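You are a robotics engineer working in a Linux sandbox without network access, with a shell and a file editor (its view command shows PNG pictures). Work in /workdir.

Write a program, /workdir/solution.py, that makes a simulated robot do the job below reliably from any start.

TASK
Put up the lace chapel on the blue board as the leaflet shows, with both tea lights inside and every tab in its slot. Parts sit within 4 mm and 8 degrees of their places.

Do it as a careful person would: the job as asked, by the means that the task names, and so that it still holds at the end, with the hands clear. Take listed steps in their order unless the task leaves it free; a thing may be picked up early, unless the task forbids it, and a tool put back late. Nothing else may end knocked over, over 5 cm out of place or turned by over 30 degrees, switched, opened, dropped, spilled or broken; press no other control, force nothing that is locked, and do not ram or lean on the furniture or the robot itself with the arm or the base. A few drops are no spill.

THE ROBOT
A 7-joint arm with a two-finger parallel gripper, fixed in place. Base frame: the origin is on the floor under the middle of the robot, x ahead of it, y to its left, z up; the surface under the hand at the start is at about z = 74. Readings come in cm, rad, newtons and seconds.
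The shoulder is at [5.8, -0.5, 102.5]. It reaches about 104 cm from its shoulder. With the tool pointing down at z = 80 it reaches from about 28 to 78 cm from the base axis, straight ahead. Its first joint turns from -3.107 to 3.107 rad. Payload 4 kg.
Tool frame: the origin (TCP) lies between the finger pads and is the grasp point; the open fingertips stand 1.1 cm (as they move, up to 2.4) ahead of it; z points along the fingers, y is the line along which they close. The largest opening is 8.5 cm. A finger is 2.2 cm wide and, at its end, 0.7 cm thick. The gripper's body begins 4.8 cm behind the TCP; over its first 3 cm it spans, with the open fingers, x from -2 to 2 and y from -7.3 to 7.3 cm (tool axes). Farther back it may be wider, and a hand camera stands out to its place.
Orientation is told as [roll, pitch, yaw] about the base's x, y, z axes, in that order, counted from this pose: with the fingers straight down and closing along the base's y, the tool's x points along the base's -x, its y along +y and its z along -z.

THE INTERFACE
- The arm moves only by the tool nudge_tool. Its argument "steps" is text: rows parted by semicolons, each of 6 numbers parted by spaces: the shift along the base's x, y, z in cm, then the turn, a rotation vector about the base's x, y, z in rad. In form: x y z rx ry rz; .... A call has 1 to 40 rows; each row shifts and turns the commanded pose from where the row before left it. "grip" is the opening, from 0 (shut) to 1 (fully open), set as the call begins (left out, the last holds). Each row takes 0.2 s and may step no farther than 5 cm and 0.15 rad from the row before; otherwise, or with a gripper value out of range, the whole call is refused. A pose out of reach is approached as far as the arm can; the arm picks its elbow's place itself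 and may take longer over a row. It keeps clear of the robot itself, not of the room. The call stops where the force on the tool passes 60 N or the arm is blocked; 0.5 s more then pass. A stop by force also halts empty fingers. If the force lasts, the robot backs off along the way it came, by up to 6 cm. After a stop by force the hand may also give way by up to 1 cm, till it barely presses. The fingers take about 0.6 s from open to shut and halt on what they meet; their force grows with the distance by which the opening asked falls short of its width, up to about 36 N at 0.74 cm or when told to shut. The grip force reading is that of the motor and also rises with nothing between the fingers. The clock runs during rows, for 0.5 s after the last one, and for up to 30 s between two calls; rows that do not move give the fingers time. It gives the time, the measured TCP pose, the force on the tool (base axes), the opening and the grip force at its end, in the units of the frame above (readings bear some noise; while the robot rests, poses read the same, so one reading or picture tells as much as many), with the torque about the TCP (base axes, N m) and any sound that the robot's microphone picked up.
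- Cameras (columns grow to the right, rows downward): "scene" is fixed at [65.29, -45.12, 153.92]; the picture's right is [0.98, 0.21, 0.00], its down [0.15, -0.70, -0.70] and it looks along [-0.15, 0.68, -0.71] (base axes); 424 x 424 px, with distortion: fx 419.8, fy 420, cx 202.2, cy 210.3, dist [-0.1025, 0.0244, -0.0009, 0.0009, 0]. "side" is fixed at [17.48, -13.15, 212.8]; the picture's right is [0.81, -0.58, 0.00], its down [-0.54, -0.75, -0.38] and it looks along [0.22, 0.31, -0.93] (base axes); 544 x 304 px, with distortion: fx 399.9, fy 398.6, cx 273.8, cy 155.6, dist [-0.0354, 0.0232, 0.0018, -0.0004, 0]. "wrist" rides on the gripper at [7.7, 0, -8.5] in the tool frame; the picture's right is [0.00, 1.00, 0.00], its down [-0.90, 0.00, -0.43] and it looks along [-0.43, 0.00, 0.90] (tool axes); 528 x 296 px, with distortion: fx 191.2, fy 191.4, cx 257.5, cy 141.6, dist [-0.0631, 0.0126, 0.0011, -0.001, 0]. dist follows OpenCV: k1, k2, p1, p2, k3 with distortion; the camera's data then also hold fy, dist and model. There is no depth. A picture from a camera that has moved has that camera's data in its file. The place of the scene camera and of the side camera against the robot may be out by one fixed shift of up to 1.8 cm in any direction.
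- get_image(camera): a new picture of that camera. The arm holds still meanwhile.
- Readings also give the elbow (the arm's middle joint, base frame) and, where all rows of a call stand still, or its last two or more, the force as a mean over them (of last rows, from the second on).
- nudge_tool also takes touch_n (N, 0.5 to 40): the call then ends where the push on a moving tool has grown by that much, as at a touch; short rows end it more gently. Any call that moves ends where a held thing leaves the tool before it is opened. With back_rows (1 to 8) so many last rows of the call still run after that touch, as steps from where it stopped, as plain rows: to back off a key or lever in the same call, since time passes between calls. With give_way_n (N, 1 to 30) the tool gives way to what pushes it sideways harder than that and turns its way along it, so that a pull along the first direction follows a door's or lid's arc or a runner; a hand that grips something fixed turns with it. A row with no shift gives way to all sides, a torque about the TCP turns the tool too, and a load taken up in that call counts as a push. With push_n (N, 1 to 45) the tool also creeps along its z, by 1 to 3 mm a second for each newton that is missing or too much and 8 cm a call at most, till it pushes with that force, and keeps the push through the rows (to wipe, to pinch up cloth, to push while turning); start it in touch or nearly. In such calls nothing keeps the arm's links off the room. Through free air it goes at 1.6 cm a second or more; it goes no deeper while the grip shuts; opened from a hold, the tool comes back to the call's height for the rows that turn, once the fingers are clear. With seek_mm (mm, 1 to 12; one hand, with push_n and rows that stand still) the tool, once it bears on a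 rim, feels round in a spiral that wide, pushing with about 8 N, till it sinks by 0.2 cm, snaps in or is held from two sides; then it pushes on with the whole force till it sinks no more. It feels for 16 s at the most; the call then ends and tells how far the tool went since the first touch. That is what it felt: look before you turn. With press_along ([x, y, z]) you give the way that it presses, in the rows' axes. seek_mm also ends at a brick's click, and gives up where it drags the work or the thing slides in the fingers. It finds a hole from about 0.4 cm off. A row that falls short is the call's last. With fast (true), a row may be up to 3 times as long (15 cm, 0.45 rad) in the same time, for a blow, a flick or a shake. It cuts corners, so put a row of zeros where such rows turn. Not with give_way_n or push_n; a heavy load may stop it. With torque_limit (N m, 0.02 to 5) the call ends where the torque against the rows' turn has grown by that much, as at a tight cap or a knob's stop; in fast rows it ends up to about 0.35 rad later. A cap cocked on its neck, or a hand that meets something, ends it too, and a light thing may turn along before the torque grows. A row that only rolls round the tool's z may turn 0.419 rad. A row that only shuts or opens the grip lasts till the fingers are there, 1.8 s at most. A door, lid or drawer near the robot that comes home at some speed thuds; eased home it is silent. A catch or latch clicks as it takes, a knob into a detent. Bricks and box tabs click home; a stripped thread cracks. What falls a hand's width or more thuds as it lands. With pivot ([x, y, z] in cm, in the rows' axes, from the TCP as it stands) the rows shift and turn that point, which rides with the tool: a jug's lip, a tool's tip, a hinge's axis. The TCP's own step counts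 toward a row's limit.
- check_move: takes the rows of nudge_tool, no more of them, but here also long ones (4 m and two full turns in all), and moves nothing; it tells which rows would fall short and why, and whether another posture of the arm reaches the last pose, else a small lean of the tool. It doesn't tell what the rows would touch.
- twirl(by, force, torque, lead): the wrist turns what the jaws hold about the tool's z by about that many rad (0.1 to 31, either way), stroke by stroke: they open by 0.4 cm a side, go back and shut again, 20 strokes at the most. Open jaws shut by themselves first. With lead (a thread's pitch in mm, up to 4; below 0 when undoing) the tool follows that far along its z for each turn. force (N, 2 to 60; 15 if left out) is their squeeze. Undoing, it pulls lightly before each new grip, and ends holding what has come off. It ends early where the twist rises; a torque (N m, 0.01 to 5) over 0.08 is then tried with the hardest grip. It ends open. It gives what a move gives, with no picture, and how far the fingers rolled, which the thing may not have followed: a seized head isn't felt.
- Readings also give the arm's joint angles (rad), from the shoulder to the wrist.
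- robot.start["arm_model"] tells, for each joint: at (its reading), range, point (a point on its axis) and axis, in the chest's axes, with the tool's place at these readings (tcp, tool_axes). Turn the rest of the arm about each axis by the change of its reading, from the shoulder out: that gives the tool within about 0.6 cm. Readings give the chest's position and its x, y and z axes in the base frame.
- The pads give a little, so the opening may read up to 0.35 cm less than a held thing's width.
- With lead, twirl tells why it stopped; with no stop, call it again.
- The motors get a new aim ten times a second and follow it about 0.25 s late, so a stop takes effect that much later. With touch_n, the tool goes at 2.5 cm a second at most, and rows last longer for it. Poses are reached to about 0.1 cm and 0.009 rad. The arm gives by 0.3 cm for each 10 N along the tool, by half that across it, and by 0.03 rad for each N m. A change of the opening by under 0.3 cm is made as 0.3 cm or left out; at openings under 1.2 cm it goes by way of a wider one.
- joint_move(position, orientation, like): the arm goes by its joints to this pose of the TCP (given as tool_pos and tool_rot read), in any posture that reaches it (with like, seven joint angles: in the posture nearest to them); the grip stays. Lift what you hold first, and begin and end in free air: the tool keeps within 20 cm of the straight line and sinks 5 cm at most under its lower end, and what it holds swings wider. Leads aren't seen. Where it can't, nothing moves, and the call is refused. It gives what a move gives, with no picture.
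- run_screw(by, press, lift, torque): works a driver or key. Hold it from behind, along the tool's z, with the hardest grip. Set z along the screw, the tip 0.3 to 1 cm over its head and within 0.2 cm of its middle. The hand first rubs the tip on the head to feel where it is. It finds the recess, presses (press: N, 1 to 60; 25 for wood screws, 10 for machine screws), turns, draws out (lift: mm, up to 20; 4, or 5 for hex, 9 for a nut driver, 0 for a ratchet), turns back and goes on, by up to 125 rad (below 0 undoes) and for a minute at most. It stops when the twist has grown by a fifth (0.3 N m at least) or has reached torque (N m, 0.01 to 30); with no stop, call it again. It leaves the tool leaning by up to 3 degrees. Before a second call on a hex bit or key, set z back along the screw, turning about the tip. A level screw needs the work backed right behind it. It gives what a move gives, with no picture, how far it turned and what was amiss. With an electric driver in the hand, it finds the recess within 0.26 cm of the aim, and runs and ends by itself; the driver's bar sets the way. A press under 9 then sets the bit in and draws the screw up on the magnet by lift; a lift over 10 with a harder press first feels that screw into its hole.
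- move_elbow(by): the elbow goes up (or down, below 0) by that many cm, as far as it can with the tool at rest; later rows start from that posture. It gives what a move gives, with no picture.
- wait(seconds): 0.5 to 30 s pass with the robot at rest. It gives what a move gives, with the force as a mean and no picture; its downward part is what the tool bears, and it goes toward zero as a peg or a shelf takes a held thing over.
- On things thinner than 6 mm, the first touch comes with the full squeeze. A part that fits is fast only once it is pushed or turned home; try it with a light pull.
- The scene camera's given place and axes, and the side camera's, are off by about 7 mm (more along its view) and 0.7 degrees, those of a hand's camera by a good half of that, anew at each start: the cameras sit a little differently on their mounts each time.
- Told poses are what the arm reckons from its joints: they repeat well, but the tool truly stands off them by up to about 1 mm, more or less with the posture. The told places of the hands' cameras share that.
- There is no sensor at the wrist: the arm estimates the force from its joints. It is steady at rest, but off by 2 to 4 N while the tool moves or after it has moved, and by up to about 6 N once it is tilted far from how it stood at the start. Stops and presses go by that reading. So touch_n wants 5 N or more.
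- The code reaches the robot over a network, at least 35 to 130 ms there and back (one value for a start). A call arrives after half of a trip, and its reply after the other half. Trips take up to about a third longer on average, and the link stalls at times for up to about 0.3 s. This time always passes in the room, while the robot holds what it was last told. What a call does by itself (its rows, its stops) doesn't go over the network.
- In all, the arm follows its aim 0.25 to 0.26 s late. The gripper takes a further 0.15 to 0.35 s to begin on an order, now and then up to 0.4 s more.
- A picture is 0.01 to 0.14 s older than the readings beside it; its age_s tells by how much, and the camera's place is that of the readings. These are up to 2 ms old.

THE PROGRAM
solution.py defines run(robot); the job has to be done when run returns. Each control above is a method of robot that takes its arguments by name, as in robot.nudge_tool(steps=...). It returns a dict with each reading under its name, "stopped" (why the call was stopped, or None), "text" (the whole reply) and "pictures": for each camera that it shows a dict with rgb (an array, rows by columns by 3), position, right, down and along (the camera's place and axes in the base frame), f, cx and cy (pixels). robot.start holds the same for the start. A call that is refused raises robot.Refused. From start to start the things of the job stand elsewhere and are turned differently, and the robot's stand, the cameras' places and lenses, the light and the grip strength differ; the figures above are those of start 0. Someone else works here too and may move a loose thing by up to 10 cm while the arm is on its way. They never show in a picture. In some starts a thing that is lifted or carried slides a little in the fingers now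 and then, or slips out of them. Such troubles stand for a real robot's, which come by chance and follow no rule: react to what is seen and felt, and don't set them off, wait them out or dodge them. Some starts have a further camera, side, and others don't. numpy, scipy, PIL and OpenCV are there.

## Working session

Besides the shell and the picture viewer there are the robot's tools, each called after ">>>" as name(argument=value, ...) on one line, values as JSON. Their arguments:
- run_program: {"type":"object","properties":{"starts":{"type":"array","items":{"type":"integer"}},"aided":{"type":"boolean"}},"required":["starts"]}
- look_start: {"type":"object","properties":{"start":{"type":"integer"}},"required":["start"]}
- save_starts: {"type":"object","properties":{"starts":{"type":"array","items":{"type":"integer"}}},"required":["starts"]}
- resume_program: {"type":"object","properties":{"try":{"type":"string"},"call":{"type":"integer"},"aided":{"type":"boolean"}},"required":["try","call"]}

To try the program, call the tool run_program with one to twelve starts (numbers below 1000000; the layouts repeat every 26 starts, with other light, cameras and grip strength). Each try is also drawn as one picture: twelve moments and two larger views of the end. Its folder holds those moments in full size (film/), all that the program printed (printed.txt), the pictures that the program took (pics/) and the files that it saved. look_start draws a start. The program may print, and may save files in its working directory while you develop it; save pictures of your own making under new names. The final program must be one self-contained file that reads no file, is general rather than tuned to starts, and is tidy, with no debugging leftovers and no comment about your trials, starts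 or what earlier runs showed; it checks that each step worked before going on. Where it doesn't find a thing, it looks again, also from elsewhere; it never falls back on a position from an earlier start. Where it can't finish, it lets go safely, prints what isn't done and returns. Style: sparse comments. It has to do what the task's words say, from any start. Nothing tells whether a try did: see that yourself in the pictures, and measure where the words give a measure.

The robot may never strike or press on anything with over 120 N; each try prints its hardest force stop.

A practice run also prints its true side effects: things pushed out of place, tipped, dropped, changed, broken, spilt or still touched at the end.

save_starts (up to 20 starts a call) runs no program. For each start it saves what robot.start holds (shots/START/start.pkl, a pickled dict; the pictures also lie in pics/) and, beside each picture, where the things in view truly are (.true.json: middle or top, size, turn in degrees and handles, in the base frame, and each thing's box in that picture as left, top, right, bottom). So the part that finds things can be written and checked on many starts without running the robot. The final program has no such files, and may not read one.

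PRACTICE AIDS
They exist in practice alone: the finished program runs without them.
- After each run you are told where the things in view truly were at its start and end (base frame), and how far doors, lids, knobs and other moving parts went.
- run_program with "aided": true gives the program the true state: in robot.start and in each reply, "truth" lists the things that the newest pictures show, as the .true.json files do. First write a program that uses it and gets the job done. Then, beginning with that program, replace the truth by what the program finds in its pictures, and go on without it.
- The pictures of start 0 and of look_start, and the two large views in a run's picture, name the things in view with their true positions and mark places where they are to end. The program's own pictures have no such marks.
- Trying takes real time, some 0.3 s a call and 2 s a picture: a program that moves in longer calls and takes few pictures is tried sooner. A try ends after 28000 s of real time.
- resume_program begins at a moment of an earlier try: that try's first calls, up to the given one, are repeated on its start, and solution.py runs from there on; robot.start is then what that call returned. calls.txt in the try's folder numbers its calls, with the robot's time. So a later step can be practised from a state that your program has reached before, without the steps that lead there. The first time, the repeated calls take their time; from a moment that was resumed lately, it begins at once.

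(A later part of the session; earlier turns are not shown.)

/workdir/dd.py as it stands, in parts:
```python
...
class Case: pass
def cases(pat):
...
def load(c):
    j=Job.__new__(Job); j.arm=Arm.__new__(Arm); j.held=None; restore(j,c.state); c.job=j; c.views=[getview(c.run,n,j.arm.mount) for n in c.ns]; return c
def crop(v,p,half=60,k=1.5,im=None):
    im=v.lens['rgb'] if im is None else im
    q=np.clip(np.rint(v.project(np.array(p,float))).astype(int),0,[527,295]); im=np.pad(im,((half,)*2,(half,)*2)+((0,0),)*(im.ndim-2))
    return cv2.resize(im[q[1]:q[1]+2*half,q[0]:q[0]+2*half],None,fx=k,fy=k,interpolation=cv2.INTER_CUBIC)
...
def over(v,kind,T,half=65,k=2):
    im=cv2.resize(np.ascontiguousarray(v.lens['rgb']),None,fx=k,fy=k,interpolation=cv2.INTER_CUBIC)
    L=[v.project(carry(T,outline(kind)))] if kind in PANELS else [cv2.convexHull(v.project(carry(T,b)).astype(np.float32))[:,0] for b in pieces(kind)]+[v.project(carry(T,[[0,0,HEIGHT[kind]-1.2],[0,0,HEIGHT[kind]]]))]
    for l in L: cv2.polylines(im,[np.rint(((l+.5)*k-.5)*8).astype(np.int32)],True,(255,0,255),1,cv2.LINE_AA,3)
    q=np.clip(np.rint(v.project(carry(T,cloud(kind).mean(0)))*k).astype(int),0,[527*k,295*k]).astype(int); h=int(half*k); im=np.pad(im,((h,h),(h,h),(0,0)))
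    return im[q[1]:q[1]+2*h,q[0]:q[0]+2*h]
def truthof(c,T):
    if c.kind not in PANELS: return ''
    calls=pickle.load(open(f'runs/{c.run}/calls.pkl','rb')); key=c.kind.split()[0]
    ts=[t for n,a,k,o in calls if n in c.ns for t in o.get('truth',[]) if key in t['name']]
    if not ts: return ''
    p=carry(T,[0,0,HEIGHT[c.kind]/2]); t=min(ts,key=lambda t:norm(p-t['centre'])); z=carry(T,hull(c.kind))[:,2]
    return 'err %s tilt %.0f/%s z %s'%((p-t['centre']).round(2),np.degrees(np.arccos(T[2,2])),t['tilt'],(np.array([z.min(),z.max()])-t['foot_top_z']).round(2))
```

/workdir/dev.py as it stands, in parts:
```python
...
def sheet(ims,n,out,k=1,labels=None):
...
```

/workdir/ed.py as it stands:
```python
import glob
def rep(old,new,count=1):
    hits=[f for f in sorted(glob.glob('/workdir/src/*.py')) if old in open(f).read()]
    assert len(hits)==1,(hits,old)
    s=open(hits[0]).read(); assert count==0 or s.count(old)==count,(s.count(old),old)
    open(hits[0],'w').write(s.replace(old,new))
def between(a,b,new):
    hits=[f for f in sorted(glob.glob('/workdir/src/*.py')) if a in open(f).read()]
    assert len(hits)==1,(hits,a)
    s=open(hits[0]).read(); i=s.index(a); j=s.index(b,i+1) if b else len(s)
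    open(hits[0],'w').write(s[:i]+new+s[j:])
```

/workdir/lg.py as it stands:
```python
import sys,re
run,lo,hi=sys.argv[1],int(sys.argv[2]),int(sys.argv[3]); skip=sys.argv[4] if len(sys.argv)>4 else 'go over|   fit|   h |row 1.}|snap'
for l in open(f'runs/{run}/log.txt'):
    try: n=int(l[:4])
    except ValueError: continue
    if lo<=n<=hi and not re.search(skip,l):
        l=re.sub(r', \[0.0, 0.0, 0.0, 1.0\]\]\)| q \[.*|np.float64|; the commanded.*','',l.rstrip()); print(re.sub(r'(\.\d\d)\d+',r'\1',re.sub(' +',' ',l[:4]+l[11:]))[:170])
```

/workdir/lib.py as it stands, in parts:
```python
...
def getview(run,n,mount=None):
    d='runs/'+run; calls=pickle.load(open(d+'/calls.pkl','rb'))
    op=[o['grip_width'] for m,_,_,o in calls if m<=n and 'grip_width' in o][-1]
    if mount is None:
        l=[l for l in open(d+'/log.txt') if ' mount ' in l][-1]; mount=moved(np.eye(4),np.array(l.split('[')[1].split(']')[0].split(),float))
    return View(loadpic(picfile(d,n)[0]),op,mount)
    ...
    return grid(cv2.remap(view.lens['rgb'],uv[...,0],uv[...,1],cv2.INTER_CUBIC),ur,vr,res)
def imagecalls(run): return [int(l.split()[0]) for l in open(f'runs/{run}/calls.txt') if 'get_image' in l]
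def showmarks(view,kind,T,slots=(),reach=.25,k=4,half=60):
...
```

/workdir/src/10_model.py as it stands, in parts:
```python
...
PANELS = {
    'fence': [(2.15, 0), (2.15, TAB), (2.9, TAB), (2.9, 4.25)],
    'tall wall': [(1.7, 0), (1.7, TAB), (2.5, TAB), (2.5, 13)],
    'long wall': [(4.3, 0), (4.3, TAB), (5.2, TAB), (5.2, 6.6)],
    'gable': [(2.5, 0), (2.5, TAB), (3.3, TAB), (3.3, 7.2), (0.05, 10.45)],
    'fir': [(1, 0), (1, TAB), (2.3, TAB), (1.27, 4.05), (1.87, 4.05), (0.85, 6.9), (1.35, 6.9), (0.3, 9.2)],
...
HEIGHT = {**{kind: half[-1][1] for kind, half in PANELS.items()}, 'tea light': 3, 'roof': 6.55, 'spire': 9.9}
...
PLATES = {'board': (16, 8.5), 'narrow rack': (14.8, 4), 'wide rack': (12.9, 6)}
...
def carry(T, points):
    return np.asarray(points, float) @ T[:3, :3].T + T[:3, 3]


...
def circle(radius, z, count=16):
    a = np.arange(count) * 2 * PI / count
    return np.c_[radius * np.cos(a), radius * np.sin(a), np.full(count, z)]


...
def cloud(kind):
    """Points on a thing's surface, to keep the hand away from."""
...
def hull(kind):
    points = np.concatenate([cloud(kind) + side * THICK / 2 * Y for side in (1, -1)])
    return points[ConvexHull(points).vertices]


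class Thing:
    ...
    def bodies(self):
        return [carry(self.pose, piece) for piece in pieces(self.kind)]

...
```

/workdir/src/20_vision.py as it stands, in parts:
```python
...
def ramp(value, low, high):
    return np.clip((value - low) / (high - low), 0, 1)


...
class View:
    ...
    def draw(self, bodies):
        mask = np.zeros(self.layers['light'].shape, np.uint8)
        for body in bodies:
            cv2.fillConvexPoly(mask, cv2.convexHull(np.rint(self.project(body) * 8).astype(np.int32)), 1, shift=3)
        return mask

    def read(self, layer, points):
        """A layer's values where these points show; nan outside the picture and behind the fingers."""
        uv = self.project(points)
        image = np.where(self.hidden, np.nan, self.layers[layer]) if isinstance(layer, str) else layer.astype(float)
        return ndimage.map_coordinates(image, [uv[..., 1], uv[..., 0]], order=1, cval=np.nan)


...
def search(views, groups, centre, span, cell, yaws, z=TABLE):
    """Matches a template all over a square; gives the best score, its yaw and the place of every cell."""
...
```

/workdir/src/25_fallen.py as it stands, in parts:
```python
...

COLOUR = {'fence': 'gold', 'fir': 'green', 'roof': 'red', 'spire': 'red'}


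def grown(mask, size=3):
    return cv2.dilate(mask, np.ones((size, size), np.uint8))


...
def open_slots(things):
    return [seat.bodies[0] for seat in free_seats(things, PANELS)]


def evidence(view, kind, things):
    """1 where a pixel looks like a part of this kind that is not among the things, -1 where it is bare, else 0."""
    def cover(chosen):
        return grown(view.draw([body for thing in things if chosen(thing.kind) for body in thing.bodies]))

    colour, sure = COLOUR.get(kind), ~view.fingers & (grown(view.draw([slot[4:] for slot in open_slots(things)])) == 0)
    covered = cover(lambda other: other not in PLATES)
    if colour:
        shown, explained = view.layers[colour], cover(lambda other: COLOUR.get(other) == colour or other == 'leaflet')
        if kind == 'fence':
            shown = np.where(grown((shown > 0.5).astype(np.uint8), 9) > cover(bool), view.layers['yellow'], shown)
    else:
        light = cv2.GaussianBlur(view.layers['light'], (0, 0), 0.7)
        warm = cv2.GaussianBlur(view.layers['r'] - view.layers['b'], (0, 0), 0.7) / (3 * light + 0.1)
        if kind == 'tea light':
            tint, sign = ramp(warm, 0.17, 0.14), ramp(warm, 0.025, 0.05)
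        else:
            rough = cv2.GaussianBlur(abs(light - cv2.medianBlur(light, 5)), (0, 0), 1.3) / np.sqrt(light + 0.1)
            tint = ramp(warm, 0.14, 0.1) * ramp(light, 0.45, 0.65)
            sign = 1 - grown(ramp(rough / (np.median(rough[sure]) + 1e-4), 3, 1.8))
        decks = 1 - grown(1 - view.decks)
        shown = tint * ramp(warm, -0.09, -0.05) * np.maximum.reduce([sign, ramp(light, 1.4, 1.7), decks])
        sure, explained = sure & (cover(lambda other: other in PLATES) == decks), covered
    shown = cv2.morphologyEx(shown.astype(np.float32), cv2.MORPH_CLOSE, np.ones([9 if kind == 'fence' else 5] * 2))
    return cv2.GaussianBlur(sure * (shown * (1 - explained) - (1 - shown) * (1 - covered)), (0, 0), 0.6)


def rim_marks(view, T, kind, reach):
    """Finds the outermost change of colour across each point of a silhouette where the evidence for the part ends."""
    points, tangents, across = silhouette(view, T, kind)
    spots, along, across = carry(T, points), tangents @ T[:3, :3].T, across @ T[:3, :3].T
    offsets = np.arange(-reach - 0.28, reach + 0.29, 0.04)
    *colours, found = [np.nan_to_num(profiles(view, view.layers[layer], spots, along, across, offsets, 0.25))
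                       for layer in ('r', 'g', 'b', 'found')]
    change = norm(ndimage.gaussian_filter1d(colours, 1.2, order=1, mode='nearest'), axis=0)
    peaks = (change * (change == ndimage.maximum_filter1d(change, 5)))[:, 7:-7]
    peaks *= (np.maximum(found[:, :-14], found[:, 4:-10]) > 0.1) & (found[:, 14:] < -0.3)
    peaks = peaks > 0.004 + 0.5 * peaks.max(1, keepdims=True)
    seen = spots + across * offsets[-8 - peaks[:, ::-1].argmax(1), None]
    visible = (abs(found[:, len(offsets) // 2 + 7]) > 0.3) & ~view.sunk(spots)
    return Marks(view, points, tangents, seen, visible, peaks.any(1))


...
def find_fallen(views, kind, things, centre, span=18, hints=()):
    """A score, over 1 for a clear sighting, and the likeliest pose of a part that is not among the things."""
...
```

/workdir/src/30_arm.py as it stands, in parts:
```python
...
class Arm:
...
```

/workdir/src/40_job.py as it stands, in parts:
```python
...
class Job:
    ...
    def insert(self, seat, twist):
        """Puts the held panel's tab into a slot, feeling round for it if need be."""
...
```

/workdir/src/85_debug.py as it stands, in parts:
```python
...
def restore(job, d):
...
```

```bash
cd /workdir; ls runs/023_start114 | head -12 | tr '\n' ' '; du -sh runs; python3 rs.py '023_*' | cut -c1-620
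```

```text
calls.pkl calls.txt cases.pkl film film.png log.txt pics printed.txt solution.py states.pkl view343.pkl view345.pkl 1.6G	runs
# 023_start112
[81 te 2.36 0° z-0.1]
81 tea light: [121 te 2.30 0° z1.7]
144 gable: F !156 part left tool! [175 ga 1.47 95° z2.0] R27:pinch6.6>deck g6.32 !183 fingers did not get gable! [199 ga 1.52 95° z2.0] R27:pinch6.6>deck !204 held thing left tool! [220 ga 1.48 96° z2.0] R27:pinch6.6>deck g6.24 !228 fingers did not get gable! [245 ga 1.54 97° z2.2] R28:pinch6.6>deck g6.24 !252 fingers did not get gable! [268 ga 1.49 96° z2.1] R28:pinch5>deck g4.64 !276 fingers did not get gable! [292 ga 1.48 96° z2.1] R29:pinch5>deck !297 held thing left tool! [313 ga 1.58 97° z2.2] R34:pinch5>deck g4.91 !320 held thing left tool! [340 ga 1.54 97° z2.3] R27:pinch6.6>deck g6.59 [378 ga 1.73 90° z1
454 long wall: F !467 part left tool! [486 lo 1.65 0° z0.6]
756 fence: F !768 part left tool! [788 fe 0.91 3° z0.5] [807 fe 1.25 3° z0.5]
# 023_start113
[81 te 1.34 134° z2.4] R19:pinch3.55>table g3.36
# 023_start114
[81 te 2.28 0° z-0.0]
327 tall wall: F !338 part left tool! [357 ta 1.60 0° z0.7]
411 roof: F !423 part left tool! [442 ro 1.89 0° z-0.0]
573 fence: F !584 part left tool! [603 fe 1.65 87° z1.8] R27:pinch5.8>deck g5.76 [641 fe 1.77 88° z1.9] R13:scoop>board g0.24 t1 [683 fe 0.55 14° z1.3] [713 fe 0.71 89° z0.1] [730 fe 0.77 83° z0.3] [747 fe 0.81 89° z0.6] [765 fe 0.91 89° z1.0] R1000:face>board [782 fe 0.82 89° z1.1] [800 fe 0.90 92° z1.1] [817 fe 0.87 89° z1.1] R1000:face>board GAVE
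# 023_start115
[76 te 0.75 146° z4.0] [94 te 0.76 12° z1.8] [110 te 0.83 6° z1.7] R14:pinch3.55>board g0.0 !117 fingers did not get tea light! [134 te 0.73 4° z1.7] [153 te 0.50 19° z1.7] [183 te 0.75 3° z1.7] R40:pinch3.55>board g0.25 !191 fingers did not get tea light! [209 te 0.84 18° z2.1] [227 te 0.83 16° z1.9] R51:pinch3.55>board g1.55 !235 fingers did not get tea light! [253 te 0.87 16° z2.1] [272 te 0.69 7° z1.7] [301 te 0.88 11° z1.8] [320 te 0.80 14° z2.1] R2:pinch3.55>board g0.0 !328 fingers did not get tea light! [347 te 0.76 126° z4.0] [366 te 0.86 19° z2.0] [384 te 0.74 129° z3.1] [404 te 0.83 18° z2.0] [422 te 0.
860 gable: F !872 part left tool! [891 ga 1.62 102° z2.3] R50:pinch5>deck g4.65 !899 fingers did not get gable! [915 ga 1.69 102° z2.2] R59:pinch5>deck g4.65 !922 fingers did not get gable! [938 ga 1.65 102° z2.2] R56:pinch5>deck g4.65 !946 fingers did not get gable! [963 ga 1.70 102° z2.2] R49:pinch5>deck g4.65 !970 fingers did not get gable! [986 ga 1.63 103° z2.3] R58:pinch5>deck g4.65 !993 fingers did not get gable! [1009 ga 1.60 102° z2.1] R48:pinch5>deck g4.65 !1016 fingers did not get gable! [1032 ga 1.64 102° z2.1] R55:pinch5>deck g4.65 !1039 fingers did not get gable! [1055 ga 1.49 94° z1.2] R30:pinch6.6
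1145 gable: F !1157 left tool in part! [1176 ga 1.48 90° z2.3] R26:pinch6.6>deck g6.6 [1217 ga 1.82 90° z1.9] R13:scoop>board g0.25 !1229 part left tool! GAVE
1232 tall wall: ELSEWHERE ELSEWHERE ELSEWHERE g0.0 !1248 fingers did not get tall wall! [1266 ta 1.32 92° z1.4] R1000:face>board
1266 tall wall: ELSEWHERE ELSEWHERE ELSEWHERE g0.0 !1282 fingers did not get tall wall! [1299 ta 0.60 91° z1.6] [1328 ta 0.71 66° z-0.0] [1346 ta 0.70 75° z0.5] [1362 ta 0.73 74° z0.1] R27:pinch5>deck g4.59 !1370 fingers did not get tall wall! [1388 ta 0.72 71° z0.4] [1405 ta 0.87 109° z5.7] [1421 ta 1.37 92° z2.5] R28:pinch5>deck g4.65 !1428 fingers did not get tall wall! [1445 ta 1.21 88° z2.1] R28:pinch5>deck g4.99 F !1457 part left tool! [1477 ta 1.45 89° z1.9] R13:scoop>board g0.25 t1 [1524 ta 1.79 90° z1.9] R12:scoop>board g0.25 t1 [1569 ta 1.69 0° z0.6] [1586 ta 1.66 0° z0.6]
1586 tall wall: !1595 fingers did not get tall wall! [1612 ta 0.73 97° z1.8] [1629 ta 0.74 66° z0.1] [1645 ta 0.71 69° z0.4] [1662 ta 0.71 62° z0.1] R9:scoop>board g0.0 !1671 fingers did not get tall wall! [1688 ta 0.75 103° z0.4] [1704 ta 0.87 103° z0.6] R32:pinch3.4>deck g3.07 !1712 fingers did not get tall wall! [1728 ta 0.70 112° z0.8] [1744 ta 0.77 77° z0.1] [1761 ta 0.71 65° z-4.4] [1778 ta 0.75 113° z0.6] R33:pinch3.4>deck g3.13 !1785 fingers did not get tall wall! [1802 ta 0.70 76° z0.0] [1831 ta 1.77 90° z0.1] R48:pinch5>deck g4.99 [1872 ta 1.75 90° z1.9] R12:scoop>board g0.25 !1883 part left tool! GAVE
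1886 roof: [1930 ro 1.53 24° z4.3] R2:face>board g0.25 !1938 part left tool! [1958 ro 1.66 24° z4.4] R3:face>board g0.25 [1998 ro 1.56 24° z4.3] R8:face>board g0.25 [2042 ro 1.66 24° z4.4] R8:face>board g0.25 [2086 ro 1.61 24° z4.3] R10:face>board g0.25 [2126 ro 1.66 24° z4.3] R11:face>board g0.25 [2169 ro 1.59 24° z4.3] R16:face>board g0.25 !2175 part left tool! [2194 ro 1.75 24° z4.3] R18:face>board g0.25 [2235 ro 1.59 24° z4.3] R16:face>board g0.25 [2279 ro 1.58 24° z4.3] R19:face>board g0.25 [2316 ro 1.63 23° z4.3] R26:face>board g0.25 [2357 ro 1.54 24° z4.3] R24:face>board g0.25 [2397 ro 1.58 24° z4.4] R24:f
3034 fence: t14 !3167 fence does not go into its slo! [3199 fe 1.50 0° z0.7]
3199 fence: t14 !3328 fence does not go into its slo! [3359 fe 1.46 0° z0.6]
3359 fence: t6
3484 fence: ELSEWHERE t1
# 023_start116
[81 te 1.57 89° z1.7] R9:pinch3.55>board g3.45 [119 te 2.36 0° z1.7]
198 long wall: F !209 part left tool! [228 lo 1.93 92° z2.2] R30:pinch6.6>deck g6.53 [267 lo 1.81 88° z1.8] R14:scoop>board g0.23 t1 [311 lo 1.68 0° z0.6]
311 long wall: F !327 left tool in part! [346 lo 1.76 0° z0.6]
530 fence: F !542 part left tool! [562 fe 1.70 88° z1.8] R26:pinch5.8>deck g5.8 [603 fe 1.87 88° z1.8] R20:scoop>board g0.23 t1 [648 fe 0.73 3° z0.4] [665 fe 0.77 3° z0.4] R0:face>board g0.23 MOVED t1 [710 fe 0.71 3° z0.4] [728 fe 0.74 3° z0.4] R0:face>board g0.23 MOVED ELSEWHERE ELSEWHERE ELSEWHERE ELSEWHERE ELSEWHERE ELSEWHERE !750 part left tool! [771 fe 1.81 94° z0.4] R27:pinch5.8>deck g5.51 !780 fingers did not get fence! [796 fe 1.79 92° z0.2] R26:pinch5.8>deck g5.8 [837 fe 1.78 88° z1.8] R20:scoop>board g0.23 t4 [912 fe 0.39 3° z1.5] [941 fe 0.13 3° z1.6] [972 fe 0.26 0° z0.6] [999 fe 0.26 3° z0.6] [1029 f
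1937 fir: !1947 part left tool! [1969 fi 1.55 24° z1.5] R27:face>board g0.23 ELSEWHERE ELSEWHERE ELSEWHERE ELSEWHERE ELSEWHERE ELSEWHERE ELSEWHERE !1994 board is not to be seen! [2025 fi 1.39 31° z1.9] R20:face>board g0.23 t30 !2269 fir does not go into its slot! [2304 fi 1.73 90° z1.9] R32:pinch2>deck g1.83 !2313 fingers did not get fir! [2329 fi 1.75 90° z1.9] R32:pinch2>deck g1.97 [2367 fi 1.78 90° z1.9] R12:scoop>board g0.23 t30 !2620 fir does not go into its slot! GAVE
# 023_start117
[82 te 1.74 90° z1.8] R6:pinch3.55>board g3.48 [124 te 2.28 0° z1.8]
220 long wall: F !233 part left tool! [252 lo 1.76 0° z0.7]
359 tall wall: F !371 part left tool! [390 ta 1.76 0° z0.6]
417 roof: F !429 part left tool! [449 ro 1.82 0° z0.0]
# 023_start118
[155 te 2.33 0° z-0.1]
202 gable: F !214 part left tool! [233 ga 1.76 89° z1.9] R26:pinch6.6>deck g6.6 [272 ga 1.78 91° z2.1] R12:scoop>board g0.24 !283 part left tool! [302 ga 1.76 103° z2.4] R28:pinch6.6>deck g6.27 !311 fingers did not get gable! [327 ga 1.73 102° z2.3] R28:pinch6.6>deck g6.6 [363 ga 1.75 91° z2.1] R12:scoop>board g0.24 !375 part left tool! [394 ga 1.36 56° z1.7] R3:face>board g0.24 t1 [436 ga 1.67 0° z0.6]
436 gable: !445 part left tool! [465 ga 1.80 90° z3.0] R29:pinch5>deck g5.01 [504 ga 1.80 90° z2.0] R13:scoop>board g0.24 t1 [550 ga 1.75 0° z0.6]
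762 roof: F !774 part left tool! [794 ro 1.90 0° z-0.0]
794 spire: F !807 part left tool! [826 sp 1.81 0° z-0.0]
905 fence: !916 part left tool! GAVE
# 023_start119
240 tall wall: F !251 part left tool! [270 ta 1.47 123° z7.3] R29:pinch5>deck g5.01 [307 ta 1.73 90° z1.9] R27:pinch5>deck g5.01 [345 ta 1.75 90° z1.9] R12:scoop>board g0.23 t1 [392 ta 1.82 0° z0.6]
466 roof: F !478 part left tool! [497 ro 1.79 12° z0.9] R0:face>board g0.23 [536 ro 1.79 0° z6.4]
661 fence: F !677 part left tool! [696 fe 0.51 0° z0.6] [727 fe 0.37 116° z19.2] [760 fe 0.47 128° z20.6] [791 fe 0.48 128° z20.5] [824 fe 0.41 157° z20.4] !837 fence is not to be found! [853 fe 0.49 0° z0.7] [884 fe 0.43 100° z18.5] [918 fe 0.46 109° z19.2] [949 fe 0.44 47° z17.5] [982 fe 0.40 54° z16.9] !995 fence is not to be found! [1014 fe 0.60 3° z0.5] [1046 fe 0.37 130° z20.6] [1079 fe 0.47 59° z17.6] [1110 fe 0.49 55° z17.0] [1143 fe 0.43 80° z17.7] !1156 fence is not to be found! [1172 fe 0.55 3° z0.6] [1203 fe 0.38 111° z19.2] [1236 fe 0.47 103° z18.8] [1268 fe 0.45 126° z20.5] [1301 fe 0.49 47° z16.7] 
2134 fir: t8
# 023_start120
[69 te 2.33 0° z-0.0]
116 gable: F !133 left tool in part! [153 ga 1.49 12° z1.3] R1:face>board g0.23 t1 [194 ga 1.77 0° z0.6]
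324 tall wall: F !335 part left tool! [354 ta 1.14 90° z0.2] [370 ta 1.41 90° z0.1] R26:pinch5>deck g4.99 [409 ta 1.85 90° z1.9] R12:scoop>board g0.23 t1 [454 ta 1.72 0° z0.6]
601 fence: F !612 part left tool! [632 fe 1.25 38° z1.7] R24:scoop>board g0.23 !641 part left tool! [660 fe 1.41 56° z1.8] R11:scoop>board g0.23 t1 [703 fe 0.69 9° z1.2] [732 fe 0.91 94° z1.2] [748 fe 0.96 86° z0.0] R1000:face>board
748 fence: t1 [795 fe 0.89 90° z0.1] [813 fe 0.94 92° z0.2] [830 fe 0.96 93° z0.0] R1000:face>board
830 fence: t10 [963 fe 0.90 87° z0.1] [979 fe 0.95 87° z0.5] R27:pinch5.8>deck g5.45 !987 fingers did not get fence! [1004 fe 0.91 100° z1.1] [1022 fe 0.98 91° z1.0] R13:scoop>board g0.0 !1031 fingers did not get fence! [1051 fe 1.01 92° z1.1] R12:scoop>board g0.0 !1059 fingers did not get fence! [1075 fe 0.91 92° z1.3] [1093 fe 0.95 87° z0.0] R1000:face>board [1111 fe 0.91 92° z0.2] [1130 fe 0.94 87° z-0.1] [1147 fe 0.96 91° z0.2] R1000:face>board GAVE
# 023_start121
[72 te 2.28 0° z-0.0]
280 tall wall: F !292 part left tool! [314 ta 1.62 0° z0.7]
339 tall wall: F !350 part left tool! [369 ta 1.37 91° z2.1] R29:pinch5>deck g5.02 [409 ta 1.80 90° z1.9] R14:scoop>board g0.23 t1 [457 ta 1.28 0° z0.7]
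503 fence: F !516 part left tool! [535 fe 0.47 142° z5.3] [565 fe 1.02 90° z1.0] R1000:face>board
565 fence: t1 [609 fe 0.99 87° z-0.1] R1000:face>board
609 fence: t1 [654 fe 0.94 81° z0.1] [670 fe 0.96 92° z1.0] R80:pinch4.3>deck
670 fence: t1 [712 fe 0.99 88° z1.1] R1003:face>board [729 fe 0.92 90° z1.1] [747 fe 0.98 90° z1.2] R1003:face>board GAVE
# 023_start122
[70 te 2.29 0° z-0.0]
198 long wall: F !209 part left tool! [229 lo 1.43 14° z1.7] R4:face>board g0.24 t1 [273 lo 1.63 0° z0.7]
372 tall wall: !381 part left tool! [402 ta 1.63 89° z5.0] R27:pinch5>deck g4.99 [439 ta 1.81 90° z2.0] R12:scoop>board g0.24 t2 [500 ta 1.30 3° z0.7]
500 roof: F !512 part left tool! [532 ro 1.42 12° z0.8] [549 ro 1.45 13° z0.8] R2:face>board g0.24 [587 ro 1.88 0° z6.4]
692 fence: F !703 part left tool! [726 fe 1.25 87° z1.8] R27:pinch5.8>deck g5.81 [769 fe 1.82 88° z1.8] R11:scoop>board g0.24 t4 [845 fe 0.37 10° z0.8] [875 fe 0.81 91° z1.2] [892 fe 0.98 89° z1.0] R1000:face>board [908 fe 0.84 93° z1.3] [927 fe 0.91 89° z1.0] [944 fe 0.90 89° z1.0] R1000:face>board GAVE
# 023_start123
152 long wall: F !163 part left tool! [183 lo 1.61 7° z1.3] R2:face>board g0.24 t1 [226 lo 1.87 0° z0.6]
411 fence: F !424 part left tool! [443 fe 1.82 89° z0.1] R26:pinch5.8>deck g5.8 [482 fe 1.77 88° z1.9] R12:scoop>board g0.24 t1 [525 fe 1.03 3° z0.2] R2:face>board g0.24 t1 [567 fe 1.01 3° z0.3] R1:face>board g0.24 t1 [610 fe 0.87 0° z0.3] [626 fe 1.09 3° z0.3] R1:face>board g0.24 t1 [668 fe 0.88 3° z0.3] [685 fe 1.01 3° z0.3] R2:face>board g0.24 t1 [728 fe 0.93 3° z0.5] [744 fe 1.02 4° z0.5] R0:face>board g0.24 MOVED t3 [809 fe 1.04 3° z0.3]
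919 fir: F !936 left tool in part! [955 fi 0.86 0° z0.5] [971 fi 1.10 0° z0.7]
```

```bash
cd /workdir; rm -rf runs/023_*/film; cat > cs.py <<'EOF'
from dd import *
def case(run,n):
    run=glob.glob(f'runs/{run}')[0]
    cs=pickle.load(open(f'{run}/cases.pkl','rb')); k=max(m for m in cs if m<=n); d=cs[k]; c=Case(); c.n=k; c.run=run[5:]
    j=Job.__new__(Job); j.arm=Arm.__new__(Arm); j.held=None; restore(j,d); c.job=j; q=d['case']
    c.part=j.things[q['part']]; c.kind=c.part.kind; c.others=[t for t in j.things if t is not c.part]; c.centre=q['centre']; c.hints=q['hints']; c.ns=q['views']; c.views=[]
    for m in c.ns:
        p=pickle.load(open(f'{run}/view{m}.pkl','rb')); p['rgb']=cv2.imdecode(p['rgb'],1); c.views.append(View(p,p['opening'],j.arm.mount))
    return c
def solve(c): return find_fallen(c.views,c.kind,c.others,c.centre,18,c.hints[:1])
def ev(v): return np.repeat((v.layers['found']*127+128).clip(0,255).astype(np.uint8)[...,None],3,2)
def prep(c):
    for view in c.views:
        view.decks = view.draw([t.bodies[0][4:] for t in c.others if t.kind in PLATES]); view.layers['found']=evidence(view,c.kind,c.others)
def truths(c):
    calls=pickle.load(open(f'runs/{c.run}/calls.pkl','rb')); key=c.kind.split()[0]
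    ts={tuple(t['centre']):t for n,a,k,o in calls if n in c.ns[-8:] for t in o.get('truth',[]) if key in t['name']}
    known=[carry(t.pose,[0,0,HEIGHT[c.kind]/2]) for t in c.others if t.kind==c.kind]
    return [t for t in ts.values() if all(norm(p-t['centre'])>0.5 for p in known)]
EOF
rm -f v/a.png; cat > /tmp/a.py <<'EOF'
import sys; sys.path.insert(0,'/workdir')
from cs import *
ims=[]
for run,n in (('023_start119',696),('023_start114',683),('023_start121',535)):
    c=case(run,n); prep(c); ts=truths(c); print([(t['centre'],t['tilt'],t['foot_top_z']) for t in ts]); p=ts[0]['centre'] if ts else c.centre
    V=c.views[::2]+c.views[1:4:2]
    ims+=[crop(v,p,65,1.7) for v in V]+[crop(v,p,65,1.7,ev(v)) for v in V]
sheet(ims,6,'v/a.png',1,['']*len(ims))
EOF
python3 /tmp/a.py
```

```text
[([35.3, -25.8, 76.8], 0, [74.6, 78.9])]
[([33.0, -26.4, 77.5], 14, [74.7, 80.2])]
[([45.6, 33.9, 75.9], 90, [75.8, 76.0])]
```

View /workdir/v/a.png

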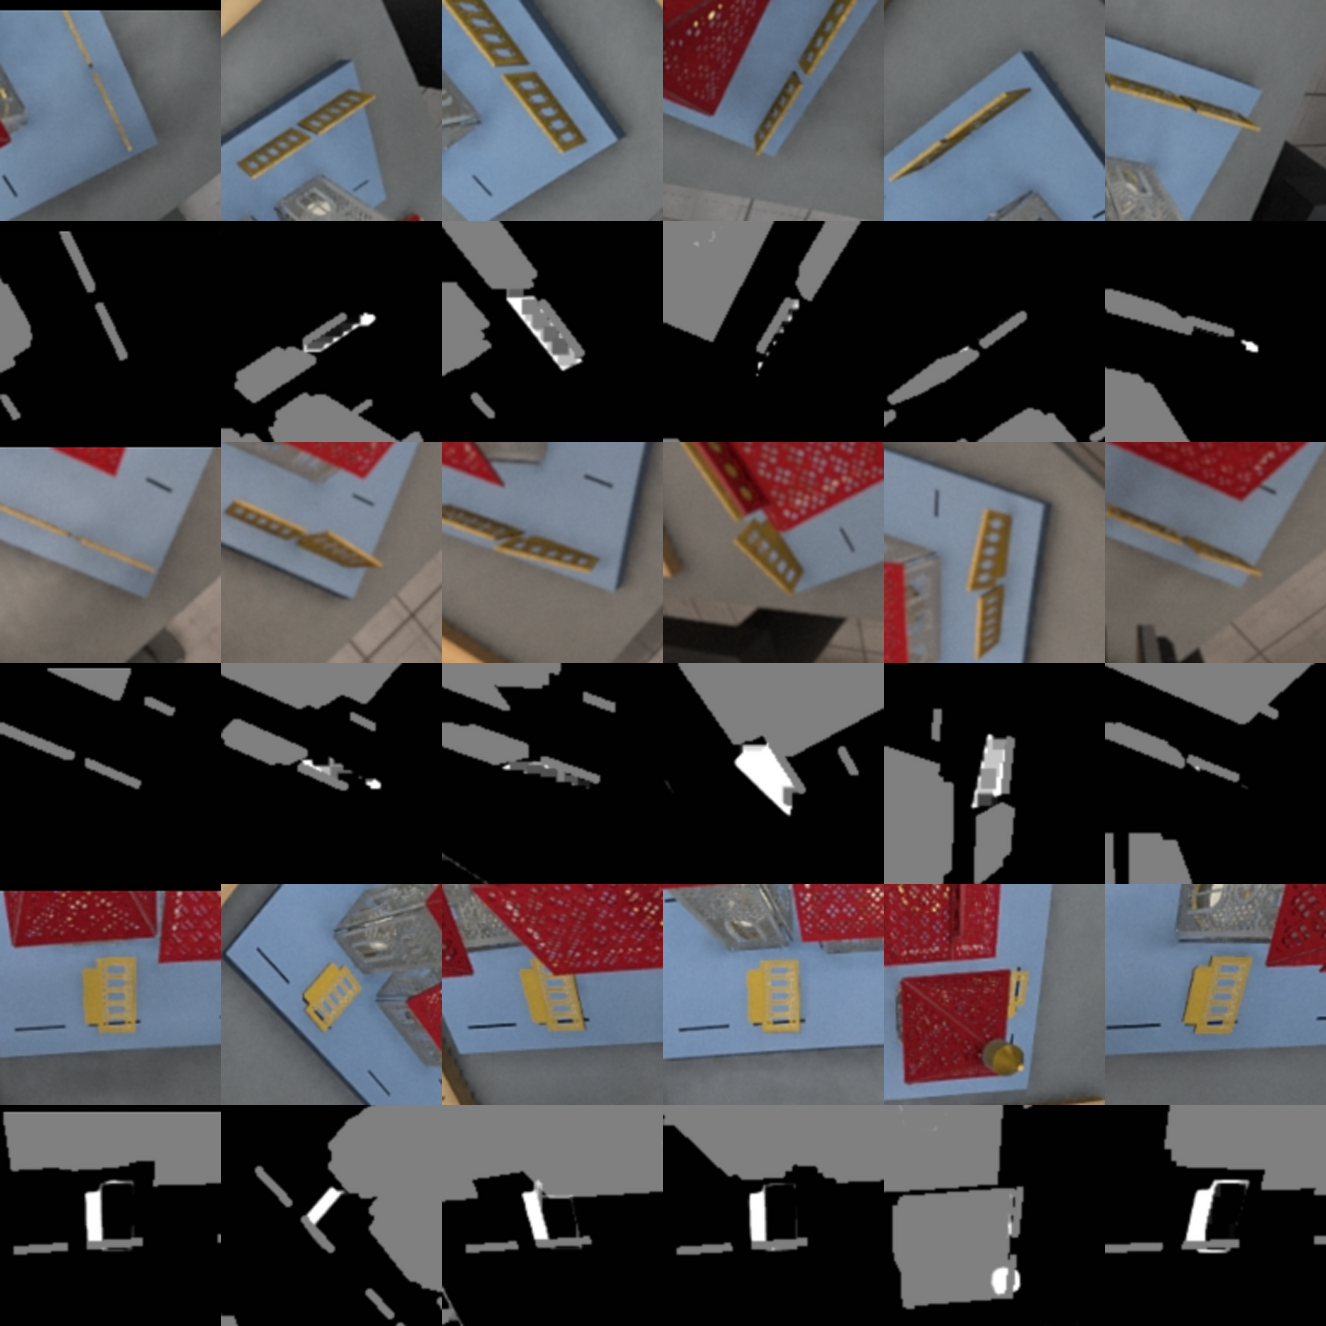

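```bash
cd /workdir; cat > /tmp/p3.py <<'EOF'
import sys; sys.path.insert(0,'/workdir')
from ed import *
between("def evidence(view","def rim_marks",'''def evidence(view, kind, things):
    """1 where a pixel looks like a part of this kind that is not among the things, -1 where it is bare, else 0."""
    def cover(*kinds):
        return grown(view.draw([body for thing in things if thing.kind in kinds for body in
                                ([carry(thing.pose, hull('spire'))] if thing.kind == 'spire' else thing.bodies)]))

    layers, covered = view.layers, cover('leaflet', *HEIGHT)
    light = cv2.GaussianBlur(layers['light'], (0, 0), 0.7)
    warm = cv2.GaussianBlur(layers['r'] - layers['b'], (0, 0), 0.7) / (3 * light + 0.1)
    sure = ~view.fingers
    slots = grown(view.draw([slot[4:] for slot in open_slots(things)]))
    rings = view.draw([carry(seat.pose, circle(2.9, 0.2)) for plate in things for seat in plate.seats
                       if seat.kind == 'tea light'])
    if kind == 'fence':
        blue = view.decks & cover('board') & (1 - covered)
        shown = np.select([cover('narrow rack', 'wide rack') > 0, blue > 0], [layers['gold'], ramp(warm, -0.02, 0.03)],
                          layers['yellow'] * grown(layers['gold'], 15))
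        explained = cover(kind, 'leaflet', 'tea light', 'roof', 'spire') | rings
    elif kind in ('fir', 'roof', 'spire'):
        shown = layers['green' if kind == 'fir' else 'red']
        explained = cover('leaflet', *([kind] if kind == 'fir' else ['roof', 'spire']))
    else:
        if kind == 'tea light':
            tint, sign = ramp(warm, 0.17, 0.14), ramp(warm, 0.025, 0.05)
        else:
            rough = cv2.GaussianBlur(abs(light - cv2.medianBlur(light, 5)), (0, 0), 1.3) / np.sqrt(light + 0.1)
            tint = ramp(warm, 0.14, 0.1) * ramp(light, 0.45, 0.65)
            sign = 1 - grown(ramp(rough / (np.median(rough[sure]) + 1e-4), 3, 1.8))
        decks = 1 - grown(1 - view.decks)
        shown = tint * ramp(warm, -0.09, -0.05) * np.maximum.reduce([sign, ramp(light, 1.4, 1.7), decks]) * (1 - slots)
        sure, explained = sure & (cover(*PLATES) == decks), covered
    shown = cv2.morphologyEx((shown * (1 - explained)).astype(np.float32), cv2.MORPH_CLOSE,
                             np.ones([9 if kind == 'fence' else 5] * 2))
    return cv2.GaussianBlur(sure * (shown * (1 - explained) - (1 - shown) * (1 - (covered | slots))), (0, 0), 0.6)


''')
rep("""COLOUR = {'fence': 'gold', 'fir': 'green', 'roof': 'red', 'spire': 'red'}


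""","")
EOF
python3 /tmp/p3.py; cat > ev.py <<'EOF'
from cs import *
import re
# usage: ev.py runglob kindregex [part of nparts]
def allcases(pat,kre,per=3):
    out=[]
    for d in sorted(glob.glob('runs/'+pat)):
        try: cs=pickle.load(open(d+'/cases.pkl','rb'))
        except FileNotFoundError: continue
        calls=pickle.load(open(d+'/calls.pkl','rb')); seen=Counter()
        for n in list(cs)[:24]:
            q=cs[n]['case']; kind=cs[n]['things'][q['part']][0]
            if not re.search(kre,kind): continue
            key=(kind,tuple(sorted({tuple(np.round(t['centre'])) for m,a,k,o in calls if m in q['views'][-8:] for t in o.get('truth',[]) if kind.split()[0] in t['name'] and norm(t['centre']-q['centre'])<12})))
            seen[key]+=1
            if seen[key]<=per: out.append((d[5:],n))
    return out
if __name__=='__main__':
    L=allcases(sys.argv[1],sys.argv[2],int(sys.argv[3])); a,b=map(int,sys.argv[4:6]) if len(sys.argv)>4 else (0,1)
    for run,n in L[a::b]:
        c=case(run,n); s,T=solve(c); ts=truths(c) if c.kind in PANELS else []; msg=''
        if ts:
            p=carry(T,[0,0,HEIGHT[c.kind]/2]); t=min(ts,key=lambda t:norm(p-t['centre'])); e=norm(p-t['centre']); da=np.degrees(np.arccos(T[2,2].clip(-1,1)))-t['tilt']
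            msg='err %.2f tilt %d%+.0f'%(e,t['tilt'],da)+' BAD'*int(e>.3 or abs(da)>4)
        print(run[-3:],n,c.kind,'%.2f'%s,msg or (T[:3,3].round(1),'%.0f'%np.degrees(np.arccos(T[2,2].clip(-1,1)))),flush=True)
EOF
export OMP_NUM_THREADS=1; time (python3 ev.py '023_*' fence 1 0 2 > o1.txt & python3 ev.py '023_*' fence 1 1 2 > o2.txt; wait); sort o1.txt o2.txt
```

```text
112 788 fence 1.96 err 0.05 tilt 0+0
114 603 fence 1.58 err 0.12 tilt 90-3
114 641 fence 1.72 err 0.09 tilt 90-2
114 683 fence 1.48 err 0.12 tilt 14-1
114 713 fence 0.87 err 0.77 tilt 14-12 BAD
116 562 fence 1.81 err 0.08 tilt 90-0
116 603 fence 1.78 err 0.07 tilt 90-2
116 648 fence 2.04 err 0.07 tilt 0+0
116 710 fence 1.91 err 0.11 tilt 0+0
116 771 fence 1.84 err 0.13 tilt 90+4 BAD
116 912 fence 1.17 err 0.12 tilt 3+0
116 941 fence 0.52 err 10.30 tilt 3+90 BAD
119 696 fence 1.99 err 0.08 tilt 0+0
119 727 fence 0.95 err 0.27 tilt 0+4
120 632 fence 1.40 err 0.08 tilt 39-0
120 660 fence 1.48 err 0.07 tilt 57-1
120 703 fence 1.57 err 0.10 tilt 14-1
120 732 fence 0.95 err 37.98 tilt 14+81 BAD
121 535 fence 1.88 err 0.10 tilt 90-1
121 565 fence 0.97 err 44.80 tilt 90+6 BAD
122 726 fence 1.58 err 0.10 tilt 90+1
122 769 fence 1.77 err 0.07 tilt 90-2
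122 845 fence 1.41 err 0.23 tilt 14-1
122 875 fence 0.82 err 58.63 tilt 14+83 BAD
123 443 fence 1.82 err 0.03 tilt 90-1
123 482 fence 1.69 err 0.06 tilt 90-2
123 525 fence 2.01 err 0.07 tilt 0+1
123 610 fence 1.95 err 0.08 tilt 0+1
123 728 fence 1.99 err 0.06 tilt 0+0
123 809 fence 1.99 err 0.04 tilt 0+1
real	2m46.685s
user	5m14.466s
sys	0m12.157s
```

```bash
cd /workdir; cat > sv.py <<'EOF'
from cs import *
ims=[]; half=int(sys.argv[2]) if len(sys.argv)>2 else 65; k=110/half; mode=sys.argv[3] if len(sys.argv)>3 else 'oe'
for run,n in eval(sys.argv[1]):
    c=case(run if isinstance(run,str) else f'*_start{run}',n); s,T=solve(c); print(c.n,c.kind,'%.2f'%s,T[:3,3],T[:3,2],[(t['centre'],t['tilt'],t['foot_top_z']) for t in truths(c)] if c.kind in PANELS else '')
    V=c.views[-8:]; V=V[::2]+V[1:4:2]; p=carry(T,cloud(c.kind).mean(0))
    if 'o' in mode: ims+=[over(v,c.kind,T,half,k) for v in V]
    if 'r' in mode: ims+=[crop(v,p,half,k) for v in V]
    if 'e' in mode: ims+=[crop(v,p,half,k,ev(v)) for v in V]
sheet(ims,6,'v/a.png',1,['']*len(ims))
EOF
rm -f v/a.png; python3 sv.py "[(120,732),(121,565)]"; cp v/a.png v/b.png;  python3 sv.py "[(112,175),(115,891),(118,302)]" 65 o
```

```text
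732 fence 0.95 [51.688 31.453 74.627] [-0.856 -0.509 -0.091] [([36.9, -5.2, 77.4], 14, [74.7, 80.2])]
565 fence 0.97 [22.564 71.197 75.055] [-0.988 -0.107 -0.11 ] [([45.6, 33.9, 75.9], 90, [75.8, 76.0])]
175 gable 1.44 [ 47.173 -27.741  76.027] [ 0.412  0.906 -0.096] [([49.3, -22.9, 75.5], 94, [73.8, 77.3])]Traceback (most recent call last):
  File "/workdir/sv.py", line 4, in <module>
    c=case(run if isinstance(run,str) else f'*_start{run}',n); s,T=solve(c); print(c.n,c.kind,'%.2f'%s,T[:3,3],T[:3,2],[(t['centre'],t['tilt'],t['foot_top_z']) for t in truths(c)] if c.kind in PANELS else '')
  File "/workdir/cs.py", line 8, in case
    p=pickle.load(open(f'{run}/view{m}.pkl','rb')); p['rgb']=cv2.imdecode(p['rgb'],1); c.views.append(View(p,p['opening'],j.arm.mount))
                  ~~~~^^^^^^^^^^^^^^^^^^^^^^^^^^^
FileNotFoundError: [Errno 2] No such file or directory: 'runs/023_start115/view877.pkl'
```

View /workdir/v/b.png

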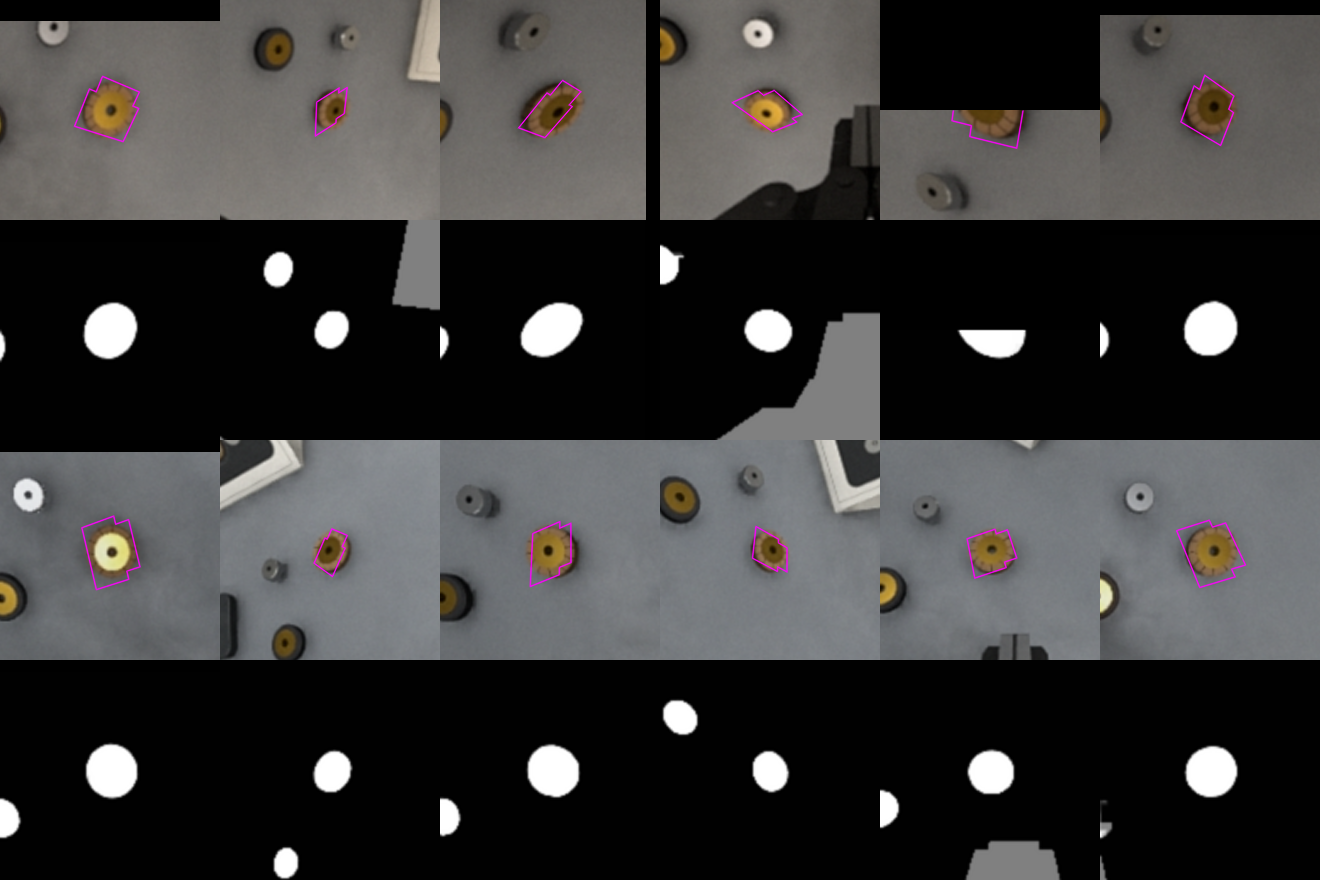

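View /workdir/v/a.png

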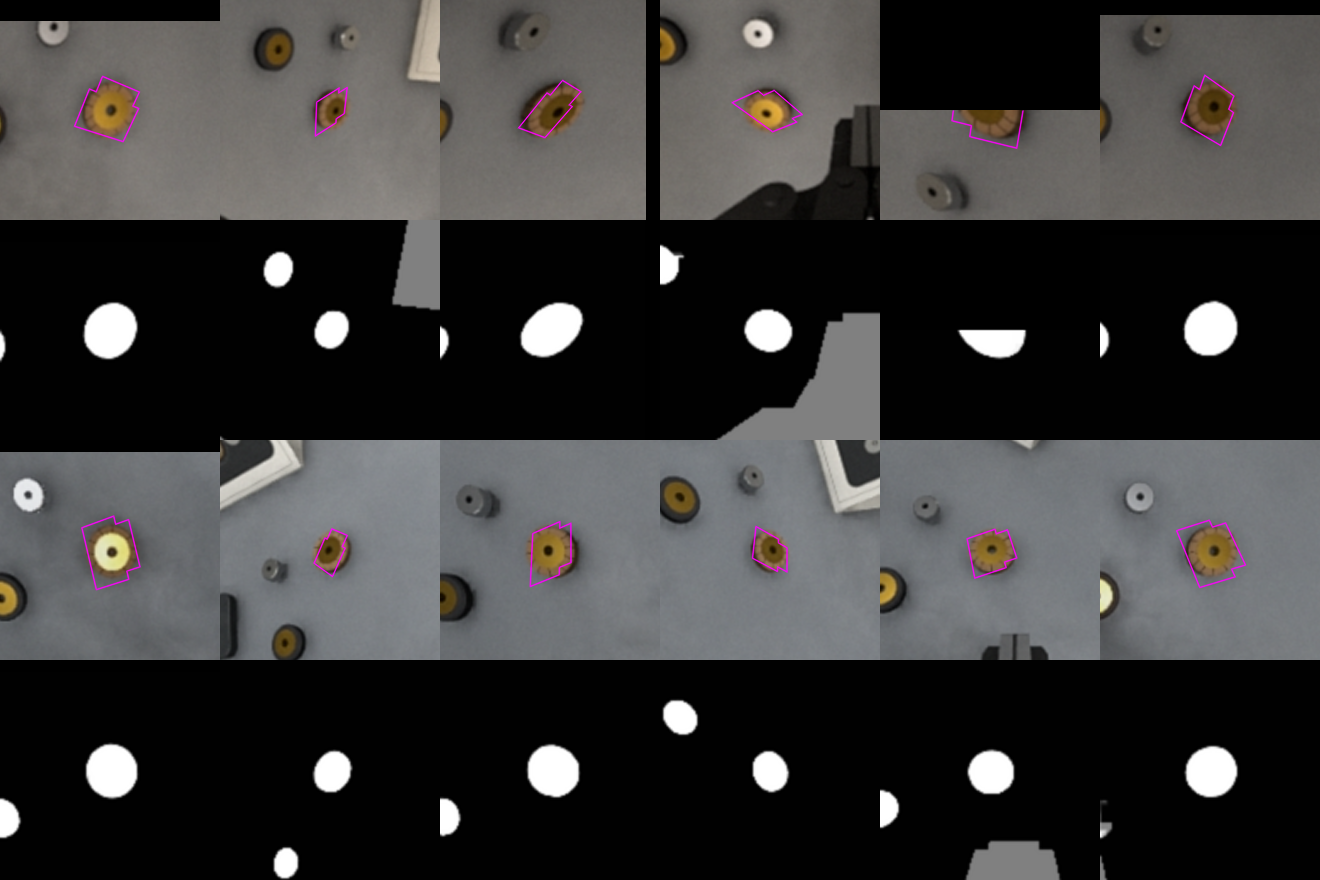

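```bash
cd /workdir; python3 - <<'EOF'
s=open('cs.py').read()
s=s.replace("""        p=pickle.load(open(f'{run}/view{m}.pkl','rb'));""","""        if not glob.glob(f'{run}/view{m}.pkl'): c.views.append(getview(c.run,m,j.arm.mount)); continue
        p=pickle.load(open(f'{run}/view{m}.pkl','rb'));""")
open('cs.py','w').write(s)
EOF
rm -f v/a.png; python3 sv.py "[(115,76),(115,110),(112,175),(115,891),(118,302)]" 65 o; python3 lg.py 023_start115 47 80 | cut -c1-120 | head -12
```

```text
76 tea light 0.75 [68.861 -5.235 76.223] [ 0.349 -0.275  0.896] 
110 tea light 0.80 [67.951 -5.061 77.922] [ 0.778  0.344 -0.525] 
175 gable 1.44 [ 47.173 -27.741  76.027] [ 0.412  0.906 -0.096] [([49.3, -22.9, 75.5], 94, [73.8, 77.3])]
891 gable 1.60 [82.245 15.699 76.082] [ 0.633  0.753 -0.18 ] [([85.6, 19.6, 75.1], 101, [74.0, 76.2])]
302 gable 1.77 [ 43.614 -27.926  76.419] [ 0.616  0.755 -0.227] [([46.9, -24.1, 75.2], 101, [73.4, 76.9])]
 49 sight tea light n 32 support 16.0 share 1.00 [87.33 -8.14 -3.44] moved [ 0.01 -0.03 0. ]
 51 sight tea light n 32 support 16.0 share 1.00 [87.34 -8.17 -3.44] moved [ 0.02 -0.03 0. ]
 54 gripped 3.47 [-0.02 -0.01 0.01 0.00 -0.00 0.00] [-0.5 0.1 -0.6]
 76 sight wide rack n 332 support 76.0 share 0.99 [74.5 4.72 42.91] moved [ 0.02 -0.04 0.06]
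 76 FOUND 0.75 ('tea light', [[-0.85, 0.07, -0.50, 69.77], [0.21, 0.95, -0.22, -5.12], [0.46, -0.30, -0.83, 78.0]
```

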